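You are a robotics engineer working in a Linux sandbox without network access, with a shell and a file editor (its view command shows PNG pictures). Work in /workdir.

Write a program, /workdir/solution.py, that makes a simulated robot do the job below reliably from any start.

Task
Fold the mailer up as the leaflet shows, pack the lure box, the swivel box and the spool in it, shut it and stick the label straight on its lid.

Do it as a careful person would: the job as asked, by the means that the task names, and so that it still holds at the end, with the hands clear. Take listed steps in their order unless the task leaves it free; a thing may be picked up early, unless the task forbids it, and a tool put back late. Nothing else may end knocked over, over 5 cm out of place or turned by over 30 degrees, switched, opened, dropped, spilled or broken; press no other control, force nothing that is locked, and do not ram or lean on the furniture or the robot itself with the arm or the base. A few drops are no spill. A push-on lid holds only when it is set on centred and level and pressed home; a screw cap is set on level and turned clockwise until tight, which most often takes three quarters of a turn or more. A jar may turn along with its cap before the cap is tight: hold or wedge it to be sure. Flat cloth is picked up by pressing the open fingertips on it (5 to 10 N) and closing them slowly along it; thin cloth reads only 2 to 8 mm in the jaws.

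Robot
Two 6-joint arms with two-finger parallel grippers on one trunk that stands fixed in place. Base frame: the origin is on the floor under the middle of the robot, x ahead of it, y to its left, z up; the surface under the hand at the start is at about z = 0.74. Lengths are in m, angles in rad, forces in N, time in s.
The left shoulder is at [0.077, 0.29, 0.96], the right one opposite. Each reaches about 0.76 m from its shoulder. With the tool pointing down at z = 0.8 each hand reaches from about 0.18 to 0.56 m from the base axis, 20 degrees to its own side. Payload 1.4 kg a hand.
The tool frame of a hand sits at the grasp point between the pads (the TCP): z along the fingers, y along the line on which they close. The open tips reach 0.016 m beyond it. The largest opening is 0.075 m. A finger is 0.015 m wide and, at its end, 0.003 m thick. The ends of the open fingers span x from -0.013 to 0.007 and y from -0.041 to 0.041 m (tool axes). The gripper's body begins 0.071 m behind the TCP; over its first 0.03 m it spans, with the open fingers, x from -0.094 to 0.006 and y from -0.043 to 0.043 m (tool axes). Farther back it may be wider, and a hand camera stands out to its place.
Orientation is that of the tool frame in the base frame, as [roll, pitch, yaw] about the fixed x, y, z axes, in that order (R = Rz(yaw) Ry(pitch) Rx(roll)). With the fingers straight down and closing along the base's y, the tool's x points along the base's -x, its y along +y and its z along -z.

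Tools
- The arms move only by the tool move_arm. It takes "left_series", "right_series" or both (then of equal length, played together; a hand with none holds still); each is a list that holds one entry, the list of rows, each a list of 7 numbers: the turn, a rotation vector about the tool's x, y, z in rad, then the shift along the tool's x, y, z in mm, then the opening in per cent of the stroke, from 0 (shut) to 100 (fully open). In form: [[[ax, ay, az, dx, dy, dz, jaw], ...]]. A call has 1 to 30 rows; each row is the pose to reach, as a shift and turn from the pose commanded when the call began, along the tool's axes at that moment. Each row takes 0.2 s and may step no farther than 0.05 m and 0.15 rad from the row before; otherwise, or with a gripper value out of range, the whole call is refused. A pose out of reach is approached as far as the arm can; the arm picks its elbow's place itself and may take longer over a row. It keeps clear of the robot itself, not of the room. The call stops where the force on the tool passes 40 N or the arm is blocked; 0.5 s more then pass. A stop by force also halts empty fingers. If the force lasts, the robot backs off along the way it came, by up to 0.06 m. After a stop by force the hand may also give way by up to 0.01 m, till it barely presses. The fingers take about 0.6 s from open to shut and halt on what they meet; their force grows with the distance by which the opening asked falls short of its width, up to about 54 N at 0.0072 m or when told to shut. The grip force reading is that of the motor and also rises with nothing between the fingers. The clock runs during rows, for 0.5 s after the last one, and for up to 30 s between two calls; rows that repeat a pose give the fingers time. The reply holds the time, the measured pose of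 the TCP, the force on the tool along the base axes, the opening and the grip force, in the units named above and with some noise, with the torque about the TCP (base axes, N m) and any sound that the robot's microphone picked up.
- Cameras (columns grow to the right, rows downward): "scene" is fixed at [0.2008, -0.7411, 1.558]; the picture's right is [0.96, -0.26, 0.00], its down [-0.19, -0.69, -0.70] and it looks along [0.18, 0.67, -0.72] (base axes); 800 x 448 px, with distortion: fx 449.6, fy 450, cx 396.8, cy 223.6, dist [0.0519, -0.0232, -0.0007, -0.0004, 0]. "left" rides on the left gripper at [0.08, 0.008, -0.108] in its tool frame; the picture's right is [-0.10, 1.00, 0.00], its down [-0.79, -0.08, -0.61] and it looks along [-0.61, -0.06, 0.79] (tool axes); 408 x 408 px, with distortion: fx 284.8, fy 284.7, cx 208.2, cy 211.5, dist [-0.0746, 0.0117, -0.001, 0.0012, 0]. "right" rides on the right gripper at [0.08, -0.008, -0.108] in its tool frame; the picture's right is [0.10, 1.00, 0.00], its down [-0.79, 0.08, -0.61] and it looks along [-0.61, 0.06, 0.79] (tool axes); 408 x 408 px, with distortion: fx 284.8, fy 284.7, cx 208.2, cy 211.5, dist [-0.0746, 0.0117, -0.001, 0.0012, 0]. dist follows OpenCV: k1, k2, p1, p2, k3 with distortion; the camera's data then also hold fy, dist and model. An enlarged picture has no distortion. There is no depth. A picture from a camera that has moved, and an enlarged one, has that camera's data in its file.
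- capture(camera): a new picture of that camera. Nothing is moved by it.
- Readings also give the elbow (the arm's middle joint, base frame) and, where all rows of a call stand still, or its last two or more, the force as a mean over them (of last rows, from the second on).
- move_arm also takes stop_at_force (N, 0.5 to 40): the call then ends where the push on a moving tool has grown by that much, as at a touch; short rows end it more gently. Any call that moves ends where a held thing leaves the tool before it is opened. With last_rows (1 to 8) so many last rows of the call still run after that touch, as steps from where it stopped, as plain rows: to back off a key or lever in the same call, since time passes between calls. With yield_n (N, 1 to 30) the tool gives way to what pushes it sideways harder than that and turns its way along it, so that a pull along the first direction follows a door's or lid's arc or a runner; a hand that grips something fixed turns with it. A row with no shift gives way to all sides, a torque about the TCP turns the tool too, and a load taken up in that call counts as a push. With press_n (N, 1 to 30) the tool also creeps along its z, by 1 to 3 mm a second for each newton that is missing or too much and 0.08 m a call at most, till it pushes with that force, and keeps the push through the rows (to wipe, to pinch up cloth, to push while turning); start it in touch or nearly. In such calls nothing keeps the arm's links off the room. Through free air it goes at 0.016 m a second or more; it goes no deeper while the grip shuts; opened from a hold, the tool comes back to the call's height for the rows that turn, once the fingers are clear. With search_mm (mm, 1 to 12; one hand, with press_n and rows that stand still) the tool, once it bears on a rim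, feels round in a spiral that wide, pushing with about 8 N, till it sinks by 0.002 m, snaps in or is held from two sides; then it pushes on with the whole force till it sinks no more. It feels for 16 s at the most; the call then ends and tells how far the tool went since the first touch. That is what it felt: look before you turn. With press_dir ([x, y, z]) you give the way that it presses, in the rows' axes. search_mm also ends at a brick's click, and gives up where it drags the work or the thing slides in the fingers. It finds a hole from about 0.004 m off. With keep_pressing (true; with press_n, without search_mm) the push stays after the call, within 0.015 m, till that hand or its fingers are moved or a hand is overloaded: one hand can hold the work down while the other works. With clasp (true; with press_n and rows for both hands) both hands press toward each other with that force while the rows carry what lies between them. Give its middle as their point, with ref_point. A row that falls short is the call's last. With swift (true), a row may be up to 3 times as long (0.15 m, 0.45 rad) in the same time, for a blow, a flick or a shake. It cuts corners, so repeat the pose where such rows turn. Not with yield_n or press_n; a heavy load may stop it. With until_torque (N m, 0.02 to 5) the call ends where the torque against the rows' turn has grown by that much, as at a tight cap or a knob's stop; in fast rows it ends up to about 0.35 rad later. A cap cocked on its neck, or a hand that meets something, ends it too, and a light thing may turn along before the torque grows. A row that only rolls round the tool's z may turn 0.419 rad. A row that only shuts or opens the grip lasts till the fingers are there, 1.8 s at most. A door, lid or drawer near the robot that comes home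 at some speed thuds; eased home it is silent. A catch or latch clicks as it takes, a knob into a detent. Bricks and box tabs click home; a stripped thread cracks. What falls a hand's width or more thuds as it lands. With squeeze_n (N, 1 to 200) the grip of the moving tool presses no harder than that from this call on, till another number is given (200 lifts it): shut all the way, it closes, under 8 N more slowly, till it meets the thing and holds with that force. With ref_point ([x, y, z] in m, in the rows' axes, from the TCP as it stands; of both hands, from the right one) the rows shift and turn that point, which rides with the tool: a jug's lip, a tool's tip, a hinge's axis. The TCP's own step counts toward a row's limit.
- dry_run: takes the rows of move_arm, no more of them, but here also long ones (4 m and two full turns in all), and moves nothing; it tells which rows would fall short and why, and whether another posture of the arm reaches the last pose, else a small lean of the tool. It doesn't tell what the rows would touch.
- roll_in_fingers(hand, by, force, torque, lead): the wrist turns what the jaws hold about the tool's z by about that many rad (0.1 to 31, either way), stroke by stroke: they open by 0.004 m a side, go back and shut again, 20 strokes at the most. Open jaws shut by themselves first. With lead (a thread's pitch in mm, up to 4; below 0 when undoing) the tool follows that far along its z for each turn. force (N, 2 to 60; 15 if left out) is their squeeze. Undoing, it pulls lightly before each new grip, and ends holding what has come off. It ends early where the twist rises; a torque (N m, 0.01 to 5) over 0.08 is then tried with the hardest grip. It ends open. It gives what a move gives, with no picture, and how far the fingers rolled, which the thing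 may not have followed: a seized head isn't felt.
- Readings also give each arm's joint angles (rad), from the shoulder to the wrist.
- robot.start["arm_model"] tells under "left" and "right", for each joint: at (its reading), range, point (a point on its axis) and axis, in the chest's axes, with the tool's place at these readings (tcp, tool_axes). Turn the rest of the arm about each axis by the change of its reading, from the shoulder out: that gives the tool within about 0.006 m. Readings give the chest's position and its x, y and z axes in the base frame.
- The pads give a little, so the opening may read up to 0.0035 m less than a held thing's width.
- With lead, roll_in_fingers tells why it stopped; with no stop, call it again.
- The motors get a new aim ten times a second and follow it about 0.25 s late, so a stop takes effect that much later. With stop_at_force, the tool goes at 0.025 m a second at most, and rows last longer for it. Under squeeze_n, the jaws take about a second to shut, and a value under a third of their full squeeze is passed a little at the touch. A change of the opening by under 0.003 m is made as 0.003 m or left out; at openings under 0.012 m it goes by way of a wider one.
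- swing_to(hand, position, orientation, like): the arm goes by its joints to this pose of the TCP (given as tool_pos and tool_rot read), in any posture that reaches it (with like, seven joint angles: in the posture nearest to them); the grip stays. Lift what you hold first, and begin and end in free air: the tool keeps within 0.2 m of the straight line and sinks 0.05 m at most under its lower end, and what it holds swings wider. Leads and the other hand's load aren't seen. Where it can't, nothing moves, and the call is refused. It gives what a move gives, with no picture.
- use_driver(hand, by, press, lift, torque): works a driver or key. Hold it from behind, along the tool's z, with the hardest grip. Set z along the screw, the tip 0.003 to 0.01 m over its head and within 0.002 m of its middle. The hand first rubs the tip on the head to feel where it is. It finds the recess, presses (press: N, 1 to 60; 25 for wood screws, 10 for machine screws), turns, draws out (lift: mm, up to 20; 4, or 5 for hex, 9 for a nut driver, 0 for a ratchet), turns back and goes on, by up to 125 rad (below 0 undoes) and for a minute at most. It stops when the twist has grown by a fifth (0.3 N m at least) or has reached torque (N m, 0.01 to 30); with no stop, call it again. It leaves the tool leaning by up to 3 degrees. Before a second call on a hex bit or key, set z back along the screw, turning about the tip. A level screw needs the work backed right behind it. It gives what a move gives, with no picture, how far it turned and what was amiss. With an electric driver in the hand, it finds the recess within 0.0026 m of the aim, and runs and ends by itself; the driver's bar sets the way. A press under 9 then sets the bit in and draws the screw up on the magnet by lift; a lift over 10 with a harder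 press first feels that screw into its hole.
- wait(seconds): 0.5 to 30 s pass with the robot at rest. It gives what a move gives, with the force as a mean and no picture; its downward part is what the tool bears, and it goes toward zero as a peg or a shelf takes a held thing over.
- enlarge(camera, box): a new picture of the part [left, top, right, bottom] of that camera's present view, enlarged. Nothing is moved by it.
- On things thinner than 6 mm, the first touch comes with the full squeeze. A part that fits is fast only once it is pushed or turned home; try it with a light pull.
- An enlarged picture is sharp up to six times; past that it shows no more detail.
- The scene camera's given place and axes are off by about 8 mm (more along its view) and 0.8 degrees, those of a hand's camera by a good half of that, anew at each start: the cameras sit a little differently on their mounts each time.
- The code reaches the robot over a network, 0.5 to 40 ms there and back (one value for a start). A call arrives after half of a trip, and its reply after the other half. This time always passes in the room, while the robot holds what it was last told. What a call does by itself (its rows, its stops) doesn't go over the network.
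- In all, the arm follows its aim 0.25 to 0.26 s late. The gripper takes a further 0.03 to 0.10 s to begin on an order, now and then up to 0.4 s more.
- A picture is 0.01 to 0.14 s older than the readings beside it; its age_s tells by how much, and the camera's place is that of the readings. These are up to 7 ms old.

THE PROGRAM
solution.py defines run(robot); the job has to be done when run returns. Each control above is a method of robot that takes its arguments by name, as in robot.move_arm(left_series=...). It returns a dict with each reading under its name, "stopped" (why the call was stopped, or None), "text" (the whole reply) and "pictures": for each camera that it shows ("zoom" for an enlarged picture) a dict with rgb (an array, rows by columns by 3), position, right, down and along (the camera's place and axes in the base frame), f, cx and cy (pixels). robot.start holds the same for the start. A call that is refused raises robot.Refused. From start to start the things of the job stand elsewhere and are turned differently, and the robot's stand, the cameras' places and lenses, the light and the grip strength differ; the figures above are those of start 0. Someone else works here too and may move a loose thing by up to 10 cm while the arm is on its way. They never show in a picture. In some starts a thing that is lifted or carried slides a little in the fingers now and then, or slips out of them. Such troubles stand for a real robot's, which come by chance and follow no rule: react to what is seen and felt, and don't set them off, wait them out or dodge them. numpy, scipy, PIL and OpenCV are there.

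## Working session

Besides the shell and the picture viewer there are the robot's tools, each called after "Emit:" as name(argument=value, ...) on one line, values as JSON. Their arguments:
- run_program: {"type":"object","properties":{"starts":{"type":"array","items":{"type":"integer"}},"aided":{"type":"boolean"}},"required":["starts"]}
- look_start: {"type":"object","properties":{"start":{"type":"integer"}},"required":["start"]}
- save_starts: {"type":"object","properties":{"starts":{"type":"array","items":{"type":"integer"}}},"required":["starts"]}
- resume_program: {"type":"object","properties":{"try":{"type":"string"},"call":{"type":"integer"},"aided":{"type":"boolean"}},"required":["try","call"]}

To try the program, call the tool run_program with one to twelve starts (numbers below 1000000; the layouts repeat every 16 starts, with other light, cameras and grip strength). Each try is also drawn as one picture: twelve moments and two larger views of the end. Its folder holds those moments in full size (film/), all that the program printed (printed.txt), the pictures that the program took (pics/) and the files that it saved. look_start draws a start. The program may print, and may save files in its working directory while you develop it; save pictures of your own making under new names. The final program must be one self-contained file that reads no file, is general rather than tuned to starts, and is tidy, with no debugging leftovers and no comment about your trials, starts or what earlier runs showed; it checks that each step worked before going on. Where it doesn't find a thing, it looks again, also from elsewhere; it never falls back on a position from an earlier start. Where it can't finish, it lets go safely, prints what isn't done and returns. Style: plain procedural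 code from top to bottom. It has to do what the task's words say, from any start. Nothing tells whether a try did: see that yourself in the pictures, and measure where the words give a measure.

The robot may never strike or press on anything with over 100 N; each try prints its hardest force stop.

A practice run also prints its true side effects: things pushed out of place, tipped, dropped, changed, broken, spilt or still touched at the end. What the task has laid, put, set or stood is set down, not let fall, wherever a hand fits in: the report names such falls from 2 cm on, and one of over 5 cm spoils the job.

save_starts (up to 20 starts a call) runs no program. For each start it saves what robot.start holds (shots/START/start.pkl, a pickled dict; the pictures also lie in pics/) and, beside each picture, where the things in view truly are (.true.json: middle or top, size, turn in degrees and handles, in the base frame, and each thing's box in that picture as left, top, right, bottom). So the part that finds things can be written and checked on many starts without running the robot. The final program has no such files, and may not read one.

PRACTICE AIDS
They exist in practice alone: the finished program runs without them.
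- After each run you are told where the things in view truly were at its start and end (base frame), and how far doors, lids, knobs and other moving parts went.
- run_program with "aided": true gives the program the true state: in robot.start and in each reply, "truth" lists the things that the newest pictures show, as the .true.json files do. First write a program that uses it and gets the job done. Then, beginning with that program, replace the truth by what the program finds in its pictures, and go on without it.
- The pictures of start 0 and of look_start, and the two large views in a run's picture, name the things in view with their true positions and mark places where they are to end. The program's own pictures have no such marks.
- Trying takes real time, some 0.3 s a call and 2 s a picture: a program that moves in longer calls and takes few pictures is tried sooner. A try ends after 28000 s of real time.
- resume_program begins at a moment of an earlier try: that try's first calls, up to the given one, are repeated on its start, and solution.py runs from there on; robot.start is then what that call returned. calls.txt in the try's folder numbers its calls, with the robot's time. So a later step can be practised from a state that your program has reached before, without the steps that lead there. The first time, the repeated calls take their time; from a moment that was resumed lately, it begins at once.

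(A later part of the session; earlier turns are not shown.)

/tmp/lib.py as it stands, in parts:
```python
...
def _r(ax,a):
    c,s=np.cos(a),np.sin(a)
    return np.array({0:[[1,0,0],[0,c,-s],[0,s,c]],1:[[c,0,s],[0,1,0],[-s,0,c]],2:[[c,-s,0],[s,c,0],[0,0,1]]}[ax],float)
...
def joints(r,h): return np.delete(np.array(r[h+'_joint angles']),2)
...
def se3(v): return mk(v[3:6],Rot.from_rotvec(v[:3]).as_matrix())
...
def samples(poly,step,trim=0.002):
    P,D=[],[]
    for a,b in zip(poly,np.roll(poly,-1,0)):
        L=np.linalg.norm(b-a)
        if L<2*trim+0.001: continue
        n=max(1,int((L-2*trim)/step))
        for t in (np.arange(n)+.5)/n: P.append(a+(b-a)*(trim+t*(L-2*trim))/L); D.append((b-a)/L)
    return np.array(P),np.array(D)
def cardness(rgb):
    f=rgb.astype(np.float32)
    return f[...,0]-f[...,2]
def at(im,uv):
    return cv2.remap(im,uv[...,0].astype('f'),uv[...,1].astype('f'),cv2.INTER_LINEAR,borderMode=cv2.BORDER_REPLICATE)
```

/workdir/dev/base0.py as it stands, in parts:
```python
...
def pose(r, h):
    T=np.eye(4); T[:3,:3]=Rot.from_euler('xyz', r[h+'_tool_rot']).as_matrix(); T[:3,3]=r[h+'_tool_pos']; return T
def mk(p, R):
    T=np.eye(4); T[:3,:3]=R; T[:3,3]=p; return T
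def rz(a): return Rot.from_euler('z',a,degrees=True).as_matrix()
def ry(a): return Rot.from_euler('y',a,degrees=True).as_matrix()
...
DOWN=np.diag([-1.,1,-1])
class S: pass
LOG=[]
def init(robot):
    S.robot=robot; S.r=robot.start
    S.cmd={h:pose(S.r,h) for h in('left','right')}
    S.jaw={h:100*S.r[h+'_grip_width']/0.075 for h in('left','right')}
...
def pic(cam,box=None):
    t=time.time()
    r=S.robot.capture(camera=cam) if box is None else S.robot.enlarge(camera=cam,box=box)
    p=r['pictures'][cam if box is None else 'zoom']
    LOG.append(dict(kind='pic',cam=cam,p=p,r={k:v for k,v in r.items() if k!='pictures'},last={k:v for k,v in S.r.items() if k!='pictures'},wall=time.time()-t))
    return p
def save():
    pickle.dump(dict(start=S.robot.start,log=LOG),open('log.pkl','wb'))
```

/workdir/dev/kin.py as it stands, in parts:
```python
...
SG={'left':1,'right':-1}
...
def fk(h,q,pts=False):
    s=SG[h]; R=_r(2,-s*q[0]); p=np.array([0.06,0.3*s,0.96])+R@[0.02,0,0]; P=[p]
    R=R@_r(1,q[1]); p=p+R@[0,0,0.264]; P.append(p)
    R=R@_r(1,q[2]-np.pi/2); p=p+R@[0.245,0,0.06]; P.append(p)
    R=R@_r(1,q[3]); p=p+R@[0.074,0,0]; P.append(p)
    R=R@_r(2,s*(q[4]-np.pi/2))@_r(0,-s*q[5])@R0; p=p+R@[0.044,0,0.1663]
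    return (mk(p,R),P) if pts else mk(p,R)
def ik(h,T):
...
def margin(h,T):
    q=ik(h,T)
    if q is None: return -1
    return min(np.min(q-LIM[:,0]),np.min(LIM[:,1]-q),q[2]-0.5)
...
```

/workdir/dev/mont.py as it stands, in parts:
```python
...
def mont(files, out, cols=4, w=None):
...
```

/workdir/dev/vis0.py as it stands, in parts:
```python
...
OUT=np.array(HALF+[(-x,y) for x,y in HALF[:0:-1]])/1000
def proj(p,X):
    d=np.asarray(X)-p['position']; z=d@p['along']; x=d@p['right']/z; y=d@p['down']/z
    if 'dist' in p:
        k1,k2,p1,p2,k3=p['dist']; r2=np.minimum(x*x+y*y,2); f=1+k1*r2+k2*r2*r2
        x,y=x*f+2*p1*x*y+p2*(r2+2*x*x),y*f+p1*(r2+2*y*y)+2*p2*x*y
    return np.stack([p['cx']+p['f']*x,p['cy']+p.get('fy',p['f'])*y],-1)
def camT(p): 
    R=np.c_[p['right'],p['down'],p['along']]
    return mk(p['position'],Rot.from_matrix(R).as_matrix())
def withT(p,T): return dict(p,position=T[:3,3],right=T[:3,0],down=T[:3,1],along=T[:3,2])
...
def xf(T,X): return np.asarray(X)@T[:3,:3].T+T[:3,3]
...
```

View /workdir/v/m.png

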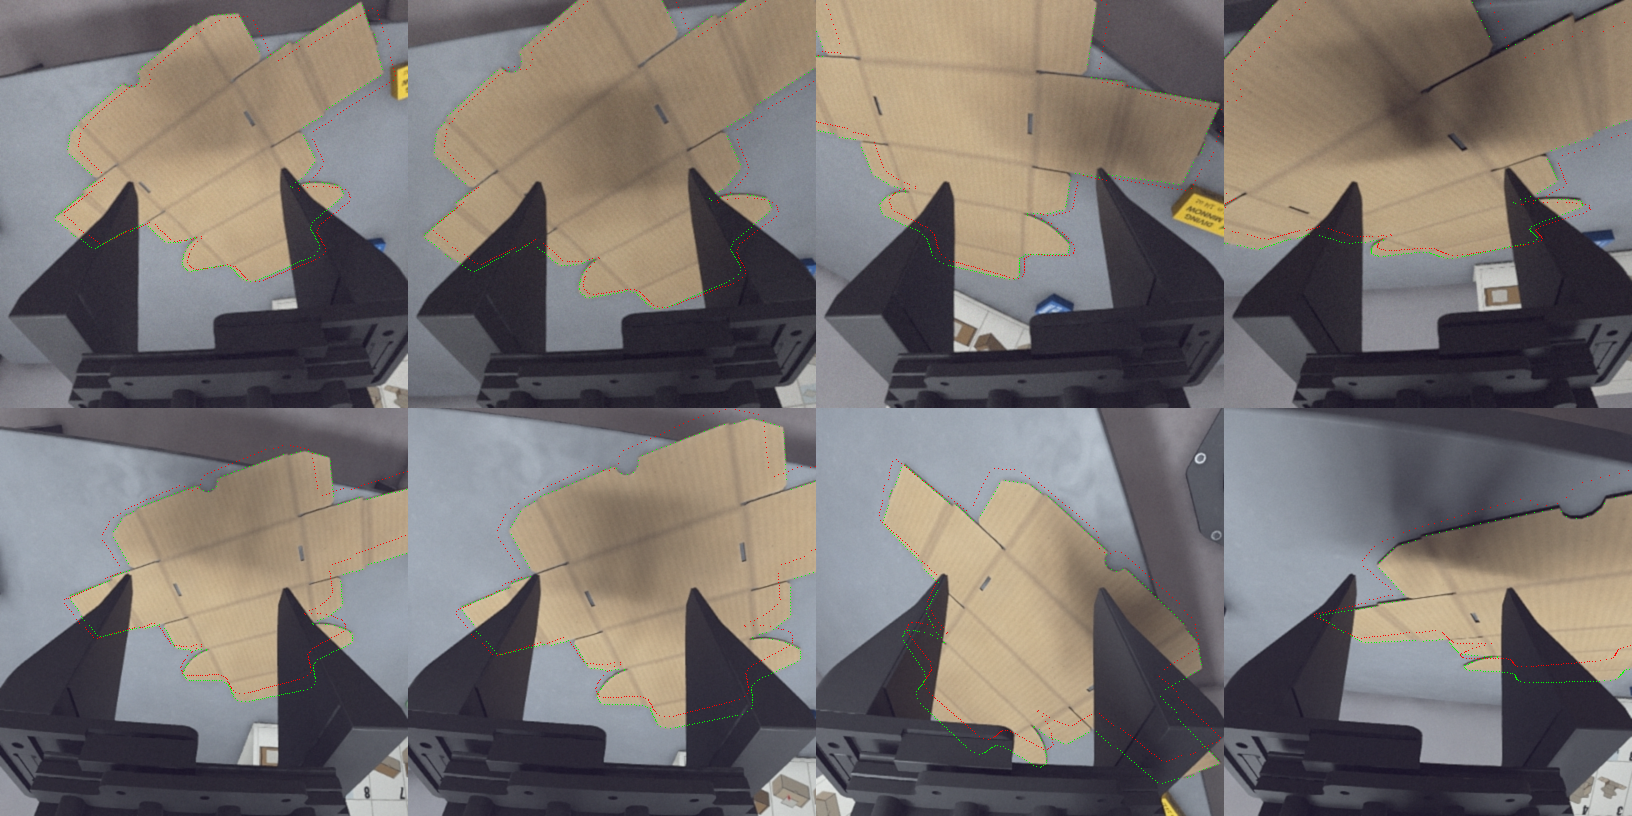

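```bash
cd /workdir
cat > dev/e4.py <<'EOF'
GRIP=np.array([[x,y,z] for x,ys,z in [(.006,(.041,),.016),(-.006,(.041,),.016),(.008,(.06,),-.07),(-.097,(.06,),-.06),(-.1,(.045,),-.11),(.1,(.025,),-.10),(.1,(.025,),-.13)] for y0 in ys for y in(y0,-y0)])
def play(paths,jaw={},**kw):
    S.jaw.update(jaw)
    n=max(len(p) for p in paths.values())
    for i in range(0,n,30):
        a={}
        for h,p in paths.items():
            p=(list(p)+[p[-1]]*n)[:n][i:i+30]; Ci=np.linalg.inv(S.cmd[h])
            a[h+'_series']=[[[*map(float,Rot.from_matrix((Ci@T)[:3,:3]).as_rotvec()),*map(float,(Ci@T)[:3,3]*1000),float(S.jaw[h])] for T in p]]
            S.cmd[h]=p[-1].copy()
        S.r=r=S.robot.move_arm(**a,**kw)
        LOG.append(dict(kind='move',cmd={h:S.cmd[h].copy() for h in S.cmd},r={k:v for k,v in r.items() if k!='pictures'}))
        if r['stopped'] or 'out of reach' in r['text']: print('!!',r['stopped'],[x for x in r['text'].split('\n') if 'reach' in x])
    return r
def jpath(h,T,step=0.035):
    a,b=ik(h,S.cmd[h]),ik(h,T)
    for n in range(1,200):
        P=[fk(h,a+(b-a)*k/n) for k in range(n+1)]
        D=[np.linalg.inv(u)@v for u,v in zip(P,P[1:])]
        if max(np.linalg.norm(d[:3,3]) for d in D)<step and max(Rot.from_matrix(d[:3,:3]).magnitude() for d in D)<0.13: return P[1:]
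def run(robot):
    init(robot)
    rng=np.random.default_rng(1)
    m=[t for t in robot.start['truth'] if t['name']=='mailer'][0]
    M=mk(m['centre'],rz(m['yaw']))
    park={'left':mk([0.22,0.50,0.93],rz(50)@DOWN),'right':mk([0.22,-0.50,0.93],rz(-50)@DOWN)}
    try:
        play({h:jpath(h,park[h]) for h in park})
        pic('scene')
        for h in park:
            p=pic(h); X=np.linalg.inv(pose(S.r,h))@camT(p)
            n=0
            while n<34:
                T=mk([rng.uniform(.27,.6),M[1,3]+rng.uniform(-.22,.22),rng.uniform(.79,.93)],rz(-SG[h]*40)@Rot.from_rotvec(rng.uniform(-1,1,3)*[.8,.9,0]).as_matrix()@ry(-15)@rz(rng.uniform(-110,110))@DOWN)
                if margin(h,T)<0.12: continue
                u=proj(withT(p,T@X),xf(M,np.c_[OUT,0*OUT[:,0]])); z=(xf(M,np.c_[OUT,0*OUT[:,0]])-(T@X)[:3,3])@(T@X)[:3,2]
                vis=(z>0.05)&(u[:,0]>5)&(u[:,0]<400)&(u[:,1]>5)&(u[:,1]<np.where(abs(u[:,0]-208)<60,290,180))
                if vis.mean()<0.45: continue
                P=jpath(h,T); G=np.vstack([xf(t,GRIP) for t in P])
                if G[:,2].min()<0.775 or G[G[:,1]<-0.26][:,2].min(initial=9)<0.85 or G[G[:,1]>0.05][:,0].max(initial=0)>0.66 or (G[:,0].min()<0.19 and n): continue
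                play({h:P+[T]*1}); pic(h); n+=1
                if n in (3,10):
                    pic(h,[100,140,170,210]); pic(h,[250,140,320,210])
                    play({h:[T]*5},jaw={h:0}); pic(h); pic(h,[170,140,240,210]); play({h:[T]*5},jaw={h:100})
            play({h:[mk(T[:3,3]+[0,0,0.01*k],T[:3,:3]) for k in (1,2,3)]})
            play({h:jpath(h,park[h])})
        pic('scene')
    finally:
        save()
EOF
cat dev/base0.py dev/kin.py dev/vis0.py dev/e4.py > solution.py
```

```text
(no output)
```

Emit:
run_program(starts=[0,2,8,15], aided=true)

```text
start 0: the program ran to its end; ended at 232 s after 169 calls; force stops 0; side effects: post label feed is still touched; picture: runs/007_start0/film.png
truly, at the start (base frame, m): mailer middle [0.403, -0.021, 0.741], turned -100.0 degrees; lure box middle [0.64, 0.154, 0.748], turned 14.0 degrees; mailer inside top [0.407, -0.022, 0.743], turned -100.0 degrees; swivel box middle [0.357, 0.381, 0.748], turned -87.0 degrees; spool middle [0.608, 0.283, 0.748], turned -90.0 degrees; label middle [0.443, -0.424, 0.815], turned -69.0 degrees; mailer left front ear middle [0.34, 0.102, 0.741], turned to -0.0 degrees (shut 90.0, open 0.0); mailer right front ear middle [0.303, -0.116, 0.741], turned to -0.0 degrees (shut 90.0, open 0.0); mailer front wall middle [0.32, -0.007, 0.741], turned to -0.0 degrees (shut 90.0, open 0.0); mailer left outer wall middle [0.425, 0.107, 0.741], turned to -0.0 degrees (shut 90.0, open 0.0); mailer left wall top middle [0.432, 0.147, 0.741], turned to 0.0 degrees (shut 90.0, open 0.0); mailer left inner wall middle [0.438, 0.185, 0.741], turned to 0.0 degrees (shut 90.0, open 0.0); mailer right outer wall middle [0.381, -0.149, 0.741], turned to -0.0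 degrees (shut 90.0, open 0.0); mailer right wall top middle [0.374, -0.188, 0.741], turned to 0.0 degrees (shut 90.0, open 0.0); mailer right inner wall middle [0.368, -0.227, 0.741], turned to 0.0 degrees (shut 90.0, open 0.0); mailer left back ear middle [0.503, 0.074, 0.741], turned to 0.0 degrees (shut 90.0, open 0.0)
truly, at the end (base frame, m): mailer middle [0.403, -0.021, 0.741], turned -100.0 degrees; lure box middle [0.64, 0.154, 0.748], turned 14.0 degrees; mailer inside top [0.407, -0.022, 0.743], turned -100.0 degrees; swivel box middle [0.357, 0.381, 0.748], turned -87.0 degrees; spool middle [0.608, 0.283, 0.748], turned -90.0 degrees; label middle [0.339, -0.507, 0.815], turned -82.0 degrees; label feeder middle [0.388, -0.5, 0.777], turned -82.0 degrees; mailer right inner wall middle [0.368, -0.227, 0.741], turned to 0.0 degrees (shut 90.0, open 0.0); mailer right wall top middle [0.374, -0.188, 0.741], turned to 0.0 degrees (shut 90.0, open 0.0); mailer right lid wing middle [0.547, -0.156, 0.741], turned to 0.0 degrees (shut 90.0, open 0.0); mailer right back ear middle [0.465, -0.144, 0.741], turned to 0.0 degrees (shut 90.0, open 0.0); mailer right outer wall middle [0.381, -0.149, 0.741], turned to -0.0 degrees (shut 90.0, open 0.0); mailer right front ear middle [0.303, -0.116, 0.741], turned to -0.0 degrees (shut 90.0, open 0.0); mailer left inner wall middle [0.438, 0.185, 0.741], turned to 0.0 degrees (shut 90.0, open 0.0); mailer left wall top middle [0.432, 0.147, 0.741], turned to 0.0 degrees (shut 90.0, open 0.0); mailer lid middle [0.567, -0.049, 0.741], turned to -0.0 degrees (shut 90.0, open 0.0)
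truly, parts that move: mailer left front ear turns from 90 (shut) to 0 (open) degrees: -0 at the start, -0 to -0 on the way, -0 at the end; mailer right front ear turns from 90 (shut) to 0 (open) degrees: -0 at the start, -0 to -0 on the way, -0 at the end; mailer front wall turns from 90 (shut) to 0 (open) degrees: -0 at the start, -0 to -0 on the way, -0 at the end; mailer left outer wall turns from 90 (shut) to 0 (open) degrees: -0 at the start, -0 to -0 on the way, -0 at the end; mailer left wall top turns from 90 (shut) to 0 (open) degrees: 0 at the start, 0 to 0 on the way, 0 at the end; mailer left inner wall turns from 90 (shut) to 0 (open) degrees: 0 at the start, 0 to 0 on the way, 0 at the end; mailer right outer wall turns from 90 (shut) to 0 (open) degrees: -0 at the start, -0 to -0 on the way, -0 at the end; mailer right wall top turns from 90 (shut) to 0 (open) degrees: 0 at the start, 0 to 0 on the way, 0 at the end
!! stopped in row 13 (left hand): the arm was blocked; the commanded pose is now the measured one []
!! None ['left hand out of reach, approached as far as the arm can: row 4 (row 4: joint 4 at its end (1 is at the shoulder); short by 0.016 m and 0.07 rad)']
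!! None ['left hand out of reach, approached as far as the arm can: row 16 (row 16: joint 4 at its end (1 is at the shoulder); short by 0.017 m and 0.122 rad)']
!! None ["right hand out of reach, approached as far as the arm can: row 5 (row 5: the arm can't take that pose from this posture; short by 0.009 m and 0.035 rad)"]

start 2: the program ran to its end; ended at 206 s after 169 calls; force stops 0; side effects: none; picture: runs/007_start2/film.png
truly, at the start (base frame, m): mailer middle [0.468, -0.023, 0.741], turned -80.0 degrees; lure box middle [0.467, 0.388, 0.748], turned -25.0 degrees; mailer inside top [0.472, -0.023, 0.743], turned -80.0 degrees; swivel box middle [0.696, 0.338, 0.748], turned -46.0 degrees; spool middle [0.581, 0.271, 0.748], turned 166.0 degrees; label middle [0.647, -0.343, 0.815], turned -63.0 degrees; mailer left inner wall middle [0.432, 0.182, 0.741], turned to 0.0 degrees (shut 90.0, open 0.0); mailer front wall middle [0.386, -0.038, 0.741], turned to -0.0 degrees (shut 90.0, open 0.0); mailer left wall top middle [0.439, 0.144, 0.741], turned to 0.0 degrees (shut 90.0, open 0.0); mailer left front ear middle [0.368, 0.072, 0.741], turned to -0.0 degrees (shut 90.0, open 0.0); mailer right front ear middle [0.406, -0.147, 0.741], turned to -0.0 degrees (shut 90.0, open 0.0); mailer left outer wall middle [0.446, 0.105, 0.741], turned to -0.0 degrees (shut 90.0, open 0.0); mailer left back ear middle [0.53, 0.1, 0.741], turned to 0.0 degrees (shut 90.0, open 0.0); mailer right outer wall middle [0.49, -0.151, 0.741], turned to -0.0 degrees (shut 90.0, open 0.0); mailer right wall top middle [0.497, -0.191, 0.741], turned to 0.0 degrees (shut 90.0, open 0.0); mailer back wall middle [0.551, -0.009, 0.741], turned to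 -0.0 degrees (shut 90.0, open 0.0)
truly, at the end (base frame, m): mailer middle [0.456, -0.009, 0.742], turned -78.0 degrees; lure box middle [0.467, 0.388, 0.748], turned -25.0 degrees; mailer inside top [0.459, -0.008, 0.743], turned -78.0 degrees; swivel box middle [0.696, 0.338, 0.748], turned -46.0 degrees; spool middle [0.581, 0.271, 0.748], turned 166.0 degrees; label middle [0.647, -0.343, 0.815], turned -63.0 degrees; mailer right front ear middle [0.398, -0.135, 0.742], turned to 0.1 degrees (shut 90.0, open 0.0); mailer right inner wall middle [0.5, -0.213, 0.742], turned to 0.0 degrees (shut 90.0, open 0.0); mailer right wall top middle [0.491, -0.175, 0.742], turned to 0.0 degrees (shut 90.0, open 0.0); mailer right outer wall middle [0.483, -0.136, 0.742], turned to 0.0 degrees (shut 90.0, open 0.0); mailer front wall middle [0.374, -0.027, 0.742], turned to 0.0 degrees (shut 90.0, open 0.0); mailer right back ear middle [0.559, -0.1, 0.742], turned to 0.0 degrees (shut 90.0, open 0.0); label feeder middle [0.691, -0.32, 0.777], turned -63.0 degrees; mailer back wall middle [0.538, 0.009, 0.742], turned to -0.0 degrees (shut 90.0, open 0.0); mailer right lid wing middle [0.64, -0.08, 0.742], turned to 0.0 degrees (shut 90.0, open 0.0); mailer left inner wall middle [0.412, 0.195, 0.742], turned to -0.0 degrees (shut 90.0, open 0.0)
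truly, parts that move: mailer left inner wall turns from 90 (shut) to 0 (open) degrees: 0 at the start, 0 to 0 on the way, -0 at the end; mailer front wall turns from 90 (shut) to 0 (open) degrees: -0 at the start, -0 to -0 on the way, 0 at the end; mailer left wall top turns from 90 (shut) to 0 (open) degrees: 0 at the start, 0 to 0.1 on the way, 0.1 at the end; mailer left front ear turns from 90 (shut) to 0 (open) degrees: -0 at the start, -0 to -0 on the way, 0 at the end; mailer right front ear turns from 90 (shut) to 0 (open) degrees: -0 at the start, -0 to 0.1 on the way, 0.1 at the end; mailer left outer wall turns from 90 (shut) to 0 (open) degrees: -0 at the start, -0 to -0 on the way, -0 at the end; mailer left back ear turns from 90 (shut) to 0 (open) degrees: 0 at the start, 0 to 0 on the way, 0 at the end; mailer right outer wall turns from 90 (shut) to 0 (open) degrees: -0 at the start, -0 to -0 on the way, 0 at the end
']
!! None ["right hand out of reach, approached as far as the arm can: row 2 (row 2: the arm can't take that pose from this posture; short by 0.014 m and 0.122 rad)"]
!! None ["right hand out of reach, approached as far as the arm can: row 5 (row 5: the arm can't take that pose from this posture; short by 0.008 m and 0.052 rad)"]
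!! None ["right hand out of reach, approached as far as the arm can: row 2 (row 2: the arm can't take that pose from this posture; short by 0.019 m and 0.035 rad)"]
!! None ['right hand out of reach, approached as far as the arm can: row 4 (row 4: joint 6 at its end (1 is at the shoulder); short by 0.003 m and 0.14 rad)']
!! None ["right hand out of reach, approached as far as the arm can: row 2 (row 2: the arm can't take that pose from this posture; short by 0.009 m and 0.105 rad)"]
!! None ['right hand out of reach, approached as far as the arm can: row 3 (row 3: joint 6 at its end (1 is at the shoulder); short by 0.014 m and 0.122 rad)']
!! None ["right hand out of reach, approached as far as the arm can: row 9 (row 9: the arm can't take that pose from this posture; short by 0.007 m and 0.14 rad)"]
!! None ["right hand out of reach, approached as far as the arm can: row 1 (row 1: the arm can't take that pose from this posture; short by 0.003 m and 0.052 rad)"]
!! None ['right hand out of reach, approached as far as the arm can: row 9 (row 9: the arm is stretched; short by 0.025 m and 0.087 rad)']
!! None ['right hand out of reach, approached as far as the arm can: row 1 (row 1: the arm is stretched; short by 0.022 m and 0.105 rad)']
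!! None ['right hand out of reach, approached as far as the arm can: row 1 (row 1: the arm is stretched; short by 0.017 m and 0.07 rad)']
!! None ['right hand out of reach, approached as far as the arm can: row 1 (row 1: the arm is stretched; short by 0.01 m and 0.052 rad)']
!! None ["right hand out of reach, approached as far as the arm can: row 5 (row 5: the arm can't take that pose from this posture; short by 0.007 m and 0.052 rad)"]
!! None ["right hand out of reach, approached as far as the arm can: row 1 (row 1: the arm can't take that pose from this posture; short by 0.009 m and 0.035 rad)"]
!! None ["right hand out of reach, approached as far as the arm can: row 7 (row 7: the arm would meet the robot's body; short by 0.016 m and 0.122 rad)"]
!! None ["right hand out of reach, approached as far as the arm can: row 1 (row 1: the arm would meet the robot's body; short by 0.01 m and 0.0 rad)"]

start 8: the simulator could not run this start; take another

start 15: the program ran to its end; ended at 241 s after 169 calls; force stops 0; side effects: none; picture: runs/007_start15/film.png
truly, at the start (base frame, m): mailer middle [0.375, -0.062, 0.741], turned -99.0 degrees; lure box middle [0.56, 0.316, 0.748], turned 125.0 degrees; mailer inside top [0.379, -0.062, 0.743], turned -99.0 degrees; swivel box middle [0.45, 0.324, 0.748], turned 16.0 degrees; spool middle [0.543, 0.095, 0.748], turned 102.0 degrees; label middle [0.34, -0.455, 0.815], turned -109.0 degrees; mailer left inner wall middle [0.408, 0.144, 0.741], turned to 0.0 degrees (shut 90.0, open 0.0); mailer right front ear middle [0.277, -0.158, 0.741], turned to -0.0 degrees (shut 90.0, open 0.0); mailer front wall middle [0.293, -0.049, 0.741], turned to -0.0 degrees (shut 90.0, open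 0.0); mailer left wall top middle [0.402, 0.106, 0.741], turned to 0.0 degrees (shut 90.0, open 0.0); mailer right outer wall middle [0.355, -0.19, 0.741], turned to -0.0 degrees (shut 90.0, open 0.0); mailer left outer wall middle [0.396, 0.067, 0.741], turned to -0.0 degrees (shut 90.0, open 0.0); mailer left front ear middle [0.311, 0.06, 0.741], turned to -0.0 degrees (shut 90.0, open 0.0); mailer right wall top middle [0.349, -0.23, 0.741], turned to 0.0 degrees (shut 90.0, open 0.0); mailer right back ear middle [0.439, -0.184, 0.741], turned to 0.0 degrees (shut 90.0, open 0.0); mailer back wall middle [0.458, -0.075, 0.741], turned to -0.0 degrees (shut 90.0, open 0.0)
truly, at the end (base frame, m): mailer middle [0.375, -0.062, 0.741], turned -99.0 degrees; lure box middle [0.56, 0.316, 0.748], turned 125.0 degrees; mailer inside top [0.379, -0.062, 0.743], turned -99.0 degrees; label middle [0.34, -0.455, 0.815], turned -109.0 degrees; mailer right inner wall middle [0.343, -0.268, 0.741], turned to 0.0 degrees (shut 90.0, open 0.0); mailer right wall top middle [0.349, -0.23, 0.741], turned to 0.0 degrees (shut 90.0, open 0.0); label feeder middle [0.387, -0.471, 0.777], turned -109.0 degrees; mailer right front ear middle [0.277, -0.158, 0.741], turned to -0.0 degrees (shut 90.0, open 0.0); mailer right outer wall middle [0.355, -0.19, 0.741], turned to -0.0 degrees (shut 90.0, open 0.0); mailer right back ear middle [0.439, -0.184, 0.741], turned to 0.0 degrees (shut 90.0, open 0.0); mailer front wall middle [0.293, -0.049, 0.741], turned to -0.0 degrees (shut 90.0, open 0.0); mailer right lid wing middle [0.521, -0.195, 0.741], turned to 0.0 degrees (shut 90.0, open 0.0); mailer back wall middle [0.458, -0.075, 0.741], turned to -0.0 degrees (shut 90.0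, open 0.0); mailer left inner wall middle [0.408, 0.144, 0.741], turned to 0.0 degrees (shut 90.0, open 0.0); mailer lid middle [0.54, -0.088, 0.741], turned to -0.0 degrees (shut 90.0, open 0.0); mailer left wall top middle [0.402, 0.106, 0.741], turned to 0.0 degrees (shut 90.0, open 0.0)
truly, parts that move: mailer left inner wall turns from 90 (shut) to 0 (open) degrees: 0 at the start, 0 to 0 on the way, 0 at the end; mailer right front ear turns from 90 (shut) to 0 (open) degrees: -0 at the start, -0 to -0 on the way, -0 at the end; mailer front wall turns from 90 (shut) to 0 (open) degrees: -0 at the start, -0 to -0 on the way, -0 at the end; mailer left wall top turns from 90 (shut) to 0 (open) degrees: 0 at the start, 0 to 0 on the way, 0 at the end; mailer right outer wall turns from 90 (shut) to 0 (open) degrees: -0 at the start, -0 to -0 on the way, -0 at the end; mailer left outer wall turns from 90 (shut) to 0 (open) degrees: -0 at the start, -0 to -0 on the way, -0 at the end; mailer left front ear turns from 90 (shut) to 0 (open) degrees: -0 at the start, -0 to -0 on the way, -0 at the end; mailer right wall top turns from 90 (shut) to 0 (open) degrees: 0 at the start, 0 to 0 on the way, 0 at the end
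!! stopped in row 12 (left hand): the arm was blocked; the commanded pose is now the measured one []
!! None ['left hand out of reach, approached as far as the arm can: row 3 (row 3: joint 4 at its end (1 is at the shoulder); short by 0.007 m and 0.017 rad)']
!! None ['left hand out of reach, approached as far as the arm can: row 5 (row 5: joint 4 at its end (1 is at the shoulder); short by 0.005 m and 0.017 rad)']
!! None ['right hand out of reach, approached as far as the arm can: row 8 (row 8: joint 4 at its end (1 is at the shoulder); short by 0.018 m and 0.052 rad)']
!! None ['right hand out of reach, approached as far as the arm can: row 19 (row 19: joint 4 at its end (1 is at the shoulder); short by 0.003 m and 0.035 rad)']
!! None ['right hand out of reach, approached as far as the arm can: row 13 (row 13: joint 4 at its end (1 is at the shoulder); short by 0.006 m and 0.052 rad)']
```

```bash
cd /workdir; ls runs; du -sh runs; df -h . | tail -1
```

```text
002_start9
003_start9
004_start9
005_start8
006_start14
007_start0
007_start15
007_start2
007_start8
290M	runs
/dev/vda        252G  1.7G   80G   3% /
```

```bash
cd /workdir; ls -la runs/007_start8 | head; tail -3 runs/007_start8/calls.txt; tail -5 runs/007_start8/printed.txt; ls runs/007_start8/pics | tail -3; python3 - <<'EOF'
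import pickle,numpy as np
for s in (0,2,15):
    L=pickle.load(open(f'runs/007_start{s}/log.pkl','rb'))
    for i,l in enumerate(L['log']):
        if l['kind']=='move' and (l['r']['stopped'] or 'reach' in l['r']['text']):
            print(s,i,l['r']['stopped'],l['r']['left_tool_pos'],l['r']['left_joint angles'],l['r']['right_tool_pos'],l['r']['left_contact_force'],[x for x in l['r']['text'].split('\n') if 'reach' in x]); break
EOF
```

```text
total 32
drwxr-xr-x  4 agent agent 4096 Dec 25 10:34 .
drwxr-xr-x 11 agent agent 4096 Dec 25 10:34 ..
drwxr-xr-x  2 agent agent 4096 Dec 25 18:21 .link
drwxr-xr-x  2 agent agent 4096 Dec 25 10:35 pics
-rw-r--r--  1 agent agent  368 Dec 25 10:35 printed.txt
-rw-r--r--  1 agent agent 8360 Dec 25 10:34 solution.py
!! stopped in row 13 (left hand): the arm was blocked; the commanded pose is now the measured one []
!! None ["left hand out of reach, approached as far as the arm can: row 10 (row 10: the arm can't take that pose from this posture; short by 0.013 m and 0.087 rad)"]
!! stopped in row 19 (left hand): the arm was blocked; the commanded pose is now the measured one []
102_right.png
105_right.json
105_right.png
0 0 stopped in row 13 (left hand): the arm was blocked; the commanded pose is now the measured one [0.2778, 0.4414, 0.9407] [-0.59, 0.152, 0.0, 1.822, 1.19, 1.576, 0.101] [0.3066, -0.3998, 0.9426] [-0.5, 0.0, -0.7] []
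2 0 stopped in row 11 (left hand): the arm was blocked; the commanded pose is now the measured one [0.2422, 0.4739, 0.9327] [-0.761, 0.138, 0.0, 1.873, 1.162, 1.571, 0.0] [0.3389, -0.3223, 0.9374] [-1.4, -1.0, 0.1] []
15 0 stopped in row 12 (left hand): the arm was blocked; the commanded pose is now the measured one [0.2874, 0.4433, 0.9342] [-0.574, 0.195, 0.0, 1.798, 1.176, 1.571, 0.082] [0.3162, -0.3999, 0.9365] [-1.0, 0.5, -1.3] []tail: cannot open 'runs/007_start8/calls.txt' for reading: No such file or directory
```

```bash
cd /workdir; cat dev/base0.py dev/kin.py dev/vis0.py > /tmp/lib.py; cat > /tmp/a.py <<'EOF'
from lib import *
from scipy.optimize import least_squares
P,D=samples(OUT,0.004); keep=~((abs(abs(P[:,1])-0.05)<0.003)&(abs(P[:,0])<0.135)); P,D=P[keep],D[keep]
N=np.c_[D[:,1],-D[:,0]]
out={}
for st,f in ((0,'007_start0'),(2,'007_start2'),(15,'007_start15'),(9,'004_start9')):
  L=pickle.load(open(f'/workdir/runs/{f}/log.pkl','rb'))
  m0=[t for t in L['start']['truth'] if t['name']=='mailer'][0]
  M=mk([*m0['centre'][:2],0.743],rz(m0['yaw']))
  X=xf(M,np.c_[P,0*P[:,0]]); XN=xf(M,np.c_[P+N*0.001,0*P[:,0]]); XD=xf(M,np.c_[P+D*0.001,0*P[:,0]])
  obs=[]; prev=L['start']; cur=L['start']; corr={'left':np.eye(4),'right':np.eye(4)}
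  for l in L['log']:
    if l['kind']=='move':
        if np.abs(np.r_[joints(l['r'],'left')-joints(cur,'left'),joints(l['r'],'right')-joints(cur,'right')]).max()>0.02: prev=cur
        cur=l['r']; cmd=l['cmd']; continue
    p=l['p']
    if l['cam']=='scene' or 'dist' not in p: continue
    mm=[t for t in l['r']['truth'] if t['name']=='mailer']
    if not mm or mm[0]['centre'][:2]!=m0['centre'][:2] or mm[0]['yaw']!=m0['yaw']: continue
    h=l['cam']
    C0=camT(p); f=cv2.GaussianBlur(cardness(p['rgb']),(0,0),0.7); g=p['rgb'].astype('f').mean(2)
    C=C0@corr[h]
    try:
      for R in (30,20,20,12,6,4,3):
        q=withT(p,C); u=proj(q,X); t=proj(q,XD)-u; n=np.c_[t[:,1],-t[:,0]]; n/=np.linalg.norm(n,axis=1)[:,None]; n*=np.sign(np.sum(n*(proj(q,XN)-u),1))[:,None]
        s=np.arange(-R-1,R+1.1,0.5); pr=at(f,u[:,None]+s[None,:,None]*n[:,None]); gr=pr[:,:-2]-pr[:,2:]
        k=gr[:,1:-1].argmax(1)+1; i=np.arange(len(k)); a,b,c=gr[i,k-1],gr[i,k],gr[i,k+1]
        d=s[k+1]+0.25*(a-c)/np.minimum(a-2*b+c,-1e-3); e=u+d[:,None]*n
        ok=(b>6)&(e.min(1)>3)&(e.max(1)<404)&(at(g,(e+5*n)[None])[0]>65)&(b>=a)&(b>=c)&((X-C[:3,3])@C[:3,2]>0.04)
        fun=lambda v:np.sum((proj(withT(p,C@se3(v)),X[ok])-e[ok])*n[ok],1)
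        o=least_squares(fun,np.zeros(6),loss='cauchy',f_scale=max(0.4,R/8),x_scale=[.01]*3+[.003]*3); C=C@se3(o.x)
    except Exception as ex: continue
    if ok.sum()<130 or np.median(abs(o.fun))>0.35: continue
    gd=abs(o.fun)<1
    obs.append(dict(h=h,p={k:v for k,v in p.items() if k!='rgb'},C0=C0,C=C,T=pose(cur,h),q=joints(cur,h),qp=joints(prev,h),qc=ik(h,cmd[h]),X=X[ok][gd],e=e[ok][gd],n=n[ok][gd],F=cur[h+'_contact_force']))
  print(st,[sum(o['h']==h for o in obs) for h in('left','right')]); out[st]=obs
pickle.dump(out,open('/tmp/obs.pkl','wb'))
EOF
cd /tmp; time timeout 500 python3 a.py
cat > /tmp/b.py <<'EOF'
from lib import *
from scipy.optimize import least_squares
np.set_printoptions(precision=2,suppress=True,linewidth=170)
out=pickle.load(open('/tmp/obs.pkl','rb'))
def grav(h,q):
    T,P=fk(h,q,True); 
    ms=[(1.47,(P[0]+P[1])/2,1),(0.98,(P[1]+P[2])/2,2),(0.47,(P[2]+P[3])/2,3),(0.4,P[3],4),(0.7,xf(T,[-.044,0,-.1]),5)]
    ax=_r(2,-SG[h]*q[0])@[0,1,0]; a5=SG[h]*(_r(2,-SG[h]*q[0])@_r(1,q[1]+q[2]+q[3]-np.pi/2))@[0,0,1]
    t=np.zeros(6)
    for j,(c,a) in {1:(P[0],ax),2:(P[1],ax),3:(P[2],ax),4:(P[3],a5)}.items():
        t[j]=sum(np.cross(x-c,[0,0,-9.81*m])@a for m,x,k in ms if k>=j)
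    return t
from lib import _r
for mode in ('off','off+g','off+g+b','off+g+b+s'):
  print(mode)
  for st in (0,2,15):
   for h in('left','right'):
    O=[o for o in out[st] if o['h']==h]
    if len(O)<8: continue
    for o in O: o['g']=grav(h,o['q']); o['qq']=ik(h,o['T']); o['Xc']=np.linalg.inv(o['T'])@o['C0']
    def cam(v,o):
        dq=v[:6].copy()
        if 'g' in mode: dq+=v[12:18]*o['g']
        if '+b' in mode: dq+=v[18:24]*np.sign(o['q']-o['qp'])
        if '+s' in mode: dq+=v[24:30]*(o['q']-[0.5,0.5,1.3,.8,1.57,0])
        return fk(h,o['qq']+dq)@o['Xc']@se3(v[6:12])
    def fun(v):
        r=[]
        for o in O:
            E=np.linalg.inv(o['C'])@cam(v,o); r+=[(xf(E,[0,0,.2])-[0,0,.2])*1000,Rot.from_matrix(E[:3,:3]).as_rotvec()*200]
        return np.r_[np.concatenate(r),v/np.r_[[.05]*6,[.01]*3,[.005]*3,[.02]*6,[.02]*6,[.03]*6]*.5]
    s=least_squares(fun,np.zeros(30),loss='soft_l1',x_scale=.01); v=s.x; r=s.fun[:-30].reshape(-1,6)
    print(st,h[0],len(O),'rms',np.median(abs(r),0)*1.48,'off',np.degrees(v[:6]),'cam',np.degrees(v[6:9]),v[9:12]*1000,*(['\n     g',np.degrees(v[13:17])] if 'g' in mode else []),*(['b',np.degrees(v[18:24])] if '+b' in mode else []),*(['s',v[24:]*100] if '+s' in mode else []))
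EOF
timeout 500 python3 b.py
```

```text
0 [33, 18]
2 [32, 20]
15 [34, 24]
9 [7, 7]
off
0 l 33 rms [1.3  0.61 0.78 0.89 0.95 0.82] off [-0.51 -0.08  0.39 -0.37 -1.04  1.13] cam [0.17 0.18 0.21] [-2.57  1.18 -2.29]
0 r 18 rms [1.06 1.32 0.78 0.6  0.63 1.07] off [-1.4   1.06 -1.29  2.83 -1.5   2.54] cam [0.13 0.57 0.56] [ 1.5  -0.65  6.73]
2 l 32 rms [1.76 1.12 0.85 1.3  0.97 0.5 ] off [-1.58 -0.33  0.89  0.1  -2.62  1.23] cam [-0.07  0.51  0.24] [ 1.07 -1.37 -2.73]
2 r 20 rms [1.5  2.57 1.9  1.05 1.36 2.59] off [ 0.5  -0.77  1.61 -1.82  0.3   3.05] cam [-0.39 -0.34 -0.19] [-0.61 -3.46 -5.79]
15 l 34 rms [1.68 2.21 1.25 1.1  1.49 0.87] off [-0.51  0.47  0.22  0.49 -0.26  2.17] cam [-0.25  0.62  0.33] [ 0.35  2.38 -2.46]
15 r 24 rms [2.1  1.83 1.42 0.87 0.97 1.19] off [-0.54  2.33 -3.35  5.62  2.55 -3.39] cam [-0.58  0.56  0.25] [ 2.17 -2.5   7.78]
off+g
0 l 33 rms [1.04 0.97 0.82 0.88 0.94 0.81] off [-0.5  -0.24  0.4  -0.43 -1.08  1.11] cam [0.13 0.18 0.17] [-2.51  0.49 -1.76] 
     g [ 0.   -0.01  0.36  0.82]
0 r 18 rms [0.72 1.36 0.97 0.62 0.82 1.5 ] off [-1.41  1.03 -1.59  2.5  -1.52  2.57] cam [0.03 0.62 0.58] [ 1.7  -0.94  7.05] 
     g [0.   0.05 0.68 0.33]
2 l 32 rms [2.   1.07 0.77 1.19 1.03 0.43] off [-1.58 -0.6   0.79 -0.05 -2.62  1.21] cam [-0.07  0.53  0.22] [ 1.07 -1.51 -2.54] 
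     g [ 0.02  0.03  0.27 -0.1 ]
2 r 20 rms [1.94 2.67 1.7  0.88 1.28 1.63] off [ 0.51 -1.21 -1.53 -1.91  0.27  3.03] cam [-0.36 -0.38 -0.2 ] [-0.51 -3.57 -5.61] 
     g [ 0.04  0.53  0.44 -0.27]
15 l 34 rms [1.49 1.88 1.34 1.39 1.28 0.6 ] off [-0.53 -0.08  0.04  0.4  -0.31  2.09] cam [-0.25  0.67  0.29] [ 0.35  1.37 -1.5 ] 
     g [0.03 0.03 0.7  0.49]
15 r 24 rms [1.46 1.42 0.86 0.71 0.71 0.68] off [-0.56  0.91 -0.63  5.03  2.57 -3.43] cam [-0.58  0.52  0.2 ] [ 1.61 -4.07  8.5 ] 
     g [ 0.13 -0.54  1.77 -0.34]
off+g+b
0 l 33 rms [0.67 1.01 0.55 0.8  0.46 0.44] off [-0.51 -0.25 -0.06 -0.32 -1.12  1.06] cam [0.11 0.17 0.15] [-2.72  0.53 -2.12] 
     g [0.01 0.07 0.24 0.93] b [-0.11 -0.06 -0.05 -0.17 -0.07 -0.17]
0 r 18 rms [0.65 0.85 0.68 0.61 0.91 0.99] off [-1.4   1.11 -2.85  2.52 -1.52  2.51] cam [0.05 0.59 0.52] [ 1.84 -0.47  6.39] 
     g [0.01 0.27 0.58 0.29] b [-0.08 -0.08  0.05 -0.07 -0.03 -0.14]
2 l 32 rms [1.89 0.88 0.66 0.74 0.92 0.68] off [-1.56 -0.3   0.62  0.07 -2.62  1.19] cam [-0.1   0.57  0.24] [ 1.19 -1.05 -3.06] 
     g [ 0.    0.04  0.1  -0.34] b [-0.14  0.01 -0.03 -0.06 -0.13 -0.09]
2 r 20 rms [1.54 1.42 1.47 0.89 1.02 1.82] off [ 0.66 -2.27 -1.73 -0.96  0.54  3.37] cam [-0.22 -0.28  0.02] [-1.76 -5.13 -3.63] 
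     g [ 0.11  0.58 -0.39 -0.1 ] b [-0.13 -0.1   0.24 -0.36 -0.18 -0.25]
15 l 34 rms [0.75 1.9  1.03 0.8  1.15 0.54] off [-0.45  0.08 -0.51  0.53 -0.27  2.14] cam [-0.34  0.66  0.29] [ 0.27  1.47 -2.66] 
     g [0.04 0.09 0.57 0.49] b [-0.15 -0.13 -0.09 -0.17 -0.06 -0.17]
15 r 24 rms [0.97 1.75 0.8  0.85 0.77 0.82] off [-0.53  1.24 -1.19  4.9   2.56 -3.39] cam [-0.49  0.51  0.2 ] [ 1.23 -3.13  7.23] 
     g [ 0.11 -0.42  1.45  0.04] b [-0.11 -0.02  0.1   0.08  0.15 -0.1 ]
off+g+b+s
0 l 33 rms [0.66 0.73 0.55 0.56 0.52 0.45] off [-0.5  -0.63 -0.39 -0.06 -1.1   1.03] cam [0.08 0.18 0.14] [-2.71  0.41 -2.11] 
     g [ 0.06  0.12 -0.34  2.16] b [-0.11 -0.06 -0.04 -0.13 -0.08 -0.15] s [ 0.03 -0.54 -0.03 -0.81  0.84 -0.05]
0 r 18 rms [0.64 0.81 0.73 0.49 0.72 0.93] off [-1.38  0.04 -3.55  2.69 -1.5   2.52] cam [0.06 0.58 0.55] [ 2.   -0.48  5.66] 
     g [0.13 0.38 0.11 3.91] b [-0.09 -0.07  0.09 -0.02 -0.1  -0.07] s [-0.31 -1.32  0.27 -0.32  2.35 -0.32]
2 l 32 rms [1.39 0.76 0.69 0.77 0.85 0.52] off [-1.6   0.05  0.51  0.06 -2.51  1.2 ] cam [-0.09  0.52  0.21] [ 1.29 -1.18 -2.1 ] 
     g [-0.06  0.13 -0.22  1.81] b [-0.17  0.01 -0.01 -0.04 -0.18 -0.11] s [ 0.75  0.85 -0.26 -0.69  1.7   0.04]
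2 r 20 rms [1.63 1.08 1.42 0.78 1.05 1.61] off [ 0.23 -9.77  2.89 -0.51  0.52  3.49] cam [-0.42 -0.29 -0.01] [-1.56 -6.79 -0.33] 
     g [ 0.84 -0.29  0.18 -1.39] b [-0.16 -0.05  0.2  -0.31 -0.15 -0.32] s [ 1.79 -5.91  0.65 -0.38 -1.    0.21]
15 l 34 rms [0.99 1.41 0.75 0.77 0.96 0.77] off [-0.46 -0.26 -0.11  0.48 -0.13  2.17] cam [-0.44  0.58  0.28] [ 0.16  1.41 -2.59] 
     g [0.08 0.02 0.76 3.13] b [-0.14 -0.12 -0.09 -0.21 -0.07 -0.18] s [ 0.11 -0.93 -0.38  0.01  1.81 -0.01]
15 r 24 rms [0.95 1.26 1.06 0.65 0.84 0.4 ] off [-0.36 10.54 -7.05  4.6   2.59 -3.26] cam [-0.44  0.49  0.19] [ 1.16 -0.82  4.51] 
     g [-0.86  0.74  0.6   0.37] b [-0.1  -0.1   0.04  0.02  0.11 -0.1 ] s [-1.11 12.03  0.09 -0.22  0.29 -0.23]
real	0m8.803s
user	0m8.728s
sys	0m0.179s
```

```bash
cd /tmp; cat > /tmp/c.py <<'EOF'
from lib import *
from scipy.optimize import least_squares
import sys; sys.path.append('/workdir/dev'); from mont import mont
np.set_printoptions(precision=2,suppress=True,linewidth=170)
out=pickle.load(open('/tmp/obs.pkl','rb'))
def tips(ims):
    g=np.percentile([i[...,0].astype('f') for i in ims],80,axis=0).astype('f')
    res=[]
    for u0 in (130,288):
        w=cv2.resize(g[140:220,u0-40:u0+40],None,fx=5,fy=5,interpolation=cv2.INTER_CUBIC)
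        lo,hi=np.percentile(w,3),np.percentile(w,60)
        n,lab,st,_=cv2.connectedComponentsWithStats((w<(lo+hi)/2).astype(np.uint8))
        k=1+st[1:,4].argmax(); v,u=np.nonzero(lab==k); s=v<v.min()+20
        res.append([(u[s].mean()-2)/5+u0-40,(v[s].mean()-2)/5+140])
    return np.array(res),g
ims=[]
for st in (0,2,15):
   L=pickle.load(open(f'/workdir/runs/007_start{st}/log.pkl','rb'))
   for h in('left','right'):
    O=[o for o in out[st] if o['h']==h]
    for o in O: o['qq']=ik(h,o['T']); o['Xc']=np.linalg.inv(o['T'])@o['C0']
    def cam(v,o):
        dq=v[:6]-np.radians(0.11)*np.sign(o['q']-o['qp'])
        return np.linalg.inv(se3(np.r_[0,0,v[12],v[13],v[14],0]))@fk(h,o['qq']+dq)@o['Xc']@se3(v[6:12])
    def fun(v):
        r=[np.sum((proj(withT(o['p'],cam(v,o)),o['X'][::4])-o['e'][::4])*o['n'][::4],1) for o in O]
        return np.r_[np.concatenate(r),v/np.r_[[.05]*6,[.01]*3,[.005]*3,.004,.001,.001]*3]
    s=least_squares(fun,np.zeros(15),loss='soft_l1',x_scale=.01); v=s.x
    u,g=tips([l['p']['rgb'] for l in L['log'] if l['kind']=='pic' and l['cam']==h and 'dist' in l['p']][:12])
    Xc=O[0]['Xc']@se3(v[6:12]); p=withT(O[0]['p'],Xc)
    t=least_squares(lambda x:(proj(p,[x+[0,-.039,0],x+[0,.039,0]])-u).ravel(),[0.004,0,0.014],x_scale=.001)
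    print(st,h[0],'med %.2f'%np.median(abs(s.fun)),'off',np.degrees(v[:6]),'cam',np.degrees(v[6:9]),v[9:12]*1000,'u',u.ravel(),'tip',t.x*1000,t.fun[1])
   ims+=[l['p']['rgb'][...,::-1] for l in L['log'] if l['kind']=='pic' and l['cam']=='left' and 'dist' not in l['p']][:3]
print(O[0]['Xc']*1000)
mont(ims[:3],'/workdir/v/m.png',3)
EOF
timeout 500 python3 c.py; cd /workdir; python3 - <<'EOF'
import pickle,sys,numpy as np
sys.path.append('/tmp'); from lib import *
np.set_printoptions(precision=4,suppress=True,linewidth=170)
for s in (0,1,2,3,4,5):
    d=pickle.load(open(f'shots/{s}/start.pkl','rb'))
    for h in ('left',):
        p=d['pictures'][h]; X=np.linalg.inv(pose(d,h))@camT(p); print(X[:3,3],X[:3,2],p['f'],p['cx'],p['dist'],p['rgb'].shape)
EOF
```

```text
0 l med 0.71 off [-0.22  0.2   0.28 -0.68 -1.13  1.46] cam [0.19 0.26 0.18] [-3.98  1.46 -3.39] u [138.31 187.47 292.14 174.87] tip [ 7.43  0.43 11.75] 0.25049152194725366
0 r med 0.59 off [-0.66  0.61  0.05  1.71 -1.91  3.32] cam [ 0.23 -0.11 -0.06] [5.54 0.51 4.62] u [118.33 176.95 280.7  189.62] tip [ 6.66  1.33 11.63] -0.5053699673889867
2 l med 0.73 off [-0.98  0.02  0.42  0.07 -2.75  1.8 ] cam [-0.02  0.61  0.22] [ 0.03 -1.16 -2.66] u [127.37 190.87 279.99 177.73] tip [ 3.99 -0.82 13.42] -0.009175719997159604
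2 r med 0.94 off [ 0.67 -1.16  2.1  -2.45 -0.05  2.71] cam [-0.19 -0.24 -0.  ] [-2.97 -2.07 -5.56] u [135.62 177.64 285.6  190.81] tip [ 7.32 -1.21 13.35] 0.46745297557626486
15 l med 0.86 off [-0.05  0.58  0.42  0.16 -0.52  2.55] cam [-0.4   0.87  0.21] [-1.94  2.18 -4.42] u [129.3  183.64 282.22 170.28] tip [ 6.53  0.47 11.41] -0.18556836662824594
15 r med 0.89 off [ 0.28  0.86 -0.57  4.28  2.1  -2.65] cam [-0.69  0.16  0.01] [ 2.79 -2.49  2.79] u [125.61 172.52 284.41 185.63] tip [ 6.3   1.91 14.98] -0.08438494683335307
[[  98.2  -787.55 -608.37   78.98]
 [ 995.17   77.51   60.29   -7.56]
 [  -0.32 -611.35  791.36 -107.03]
 [   0.      0.      0.   1000.  ]]
[ 0.0812  0.0079 -0.1074] [-0.6086 -0.059   0.7913] 284.8 208.2 [-0.0746  0.0117 -0.001   0.0012  0.    ] (408, 408, 3)
[ 0.0793  0.0071 -0.1075] [-0.6093 -0.062   0.7905] 284.8 208.2 [-0.0746  0.0117 -0.001   0.0012  0.    ] (408, 408, 3)
[ 0.0799  0.0062 -0.1074] [-0.6081 -0.06    0.7916] 284.8 208.2 [-0.0746  0.0117 -0.001   0.0012  0.    ] (408, 408, 3)
[ 0.0789  0.0073 -0.1078] [-0.6091 -0.0611  0.7908] 284.8 208.2 [-0.0746  0.0117 -0.001   0.0012  0.    ] (408, 408, 3)
[ 0.0792  0.0064 -0.1076] [-0.6097 -0.0598  0.7904] 284.8 208.2 [-0.0746  0.0117 -0.001   0.0012  0.    ] (408, 408, 3)
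[ 0.079   0.0077 -0.1079] [-0.6104 -0.0595  0.7899] 284.8 208.2 [-0.0746  0.0117 -0.001   0.0012  0.    ] (408, 408, 3)
```

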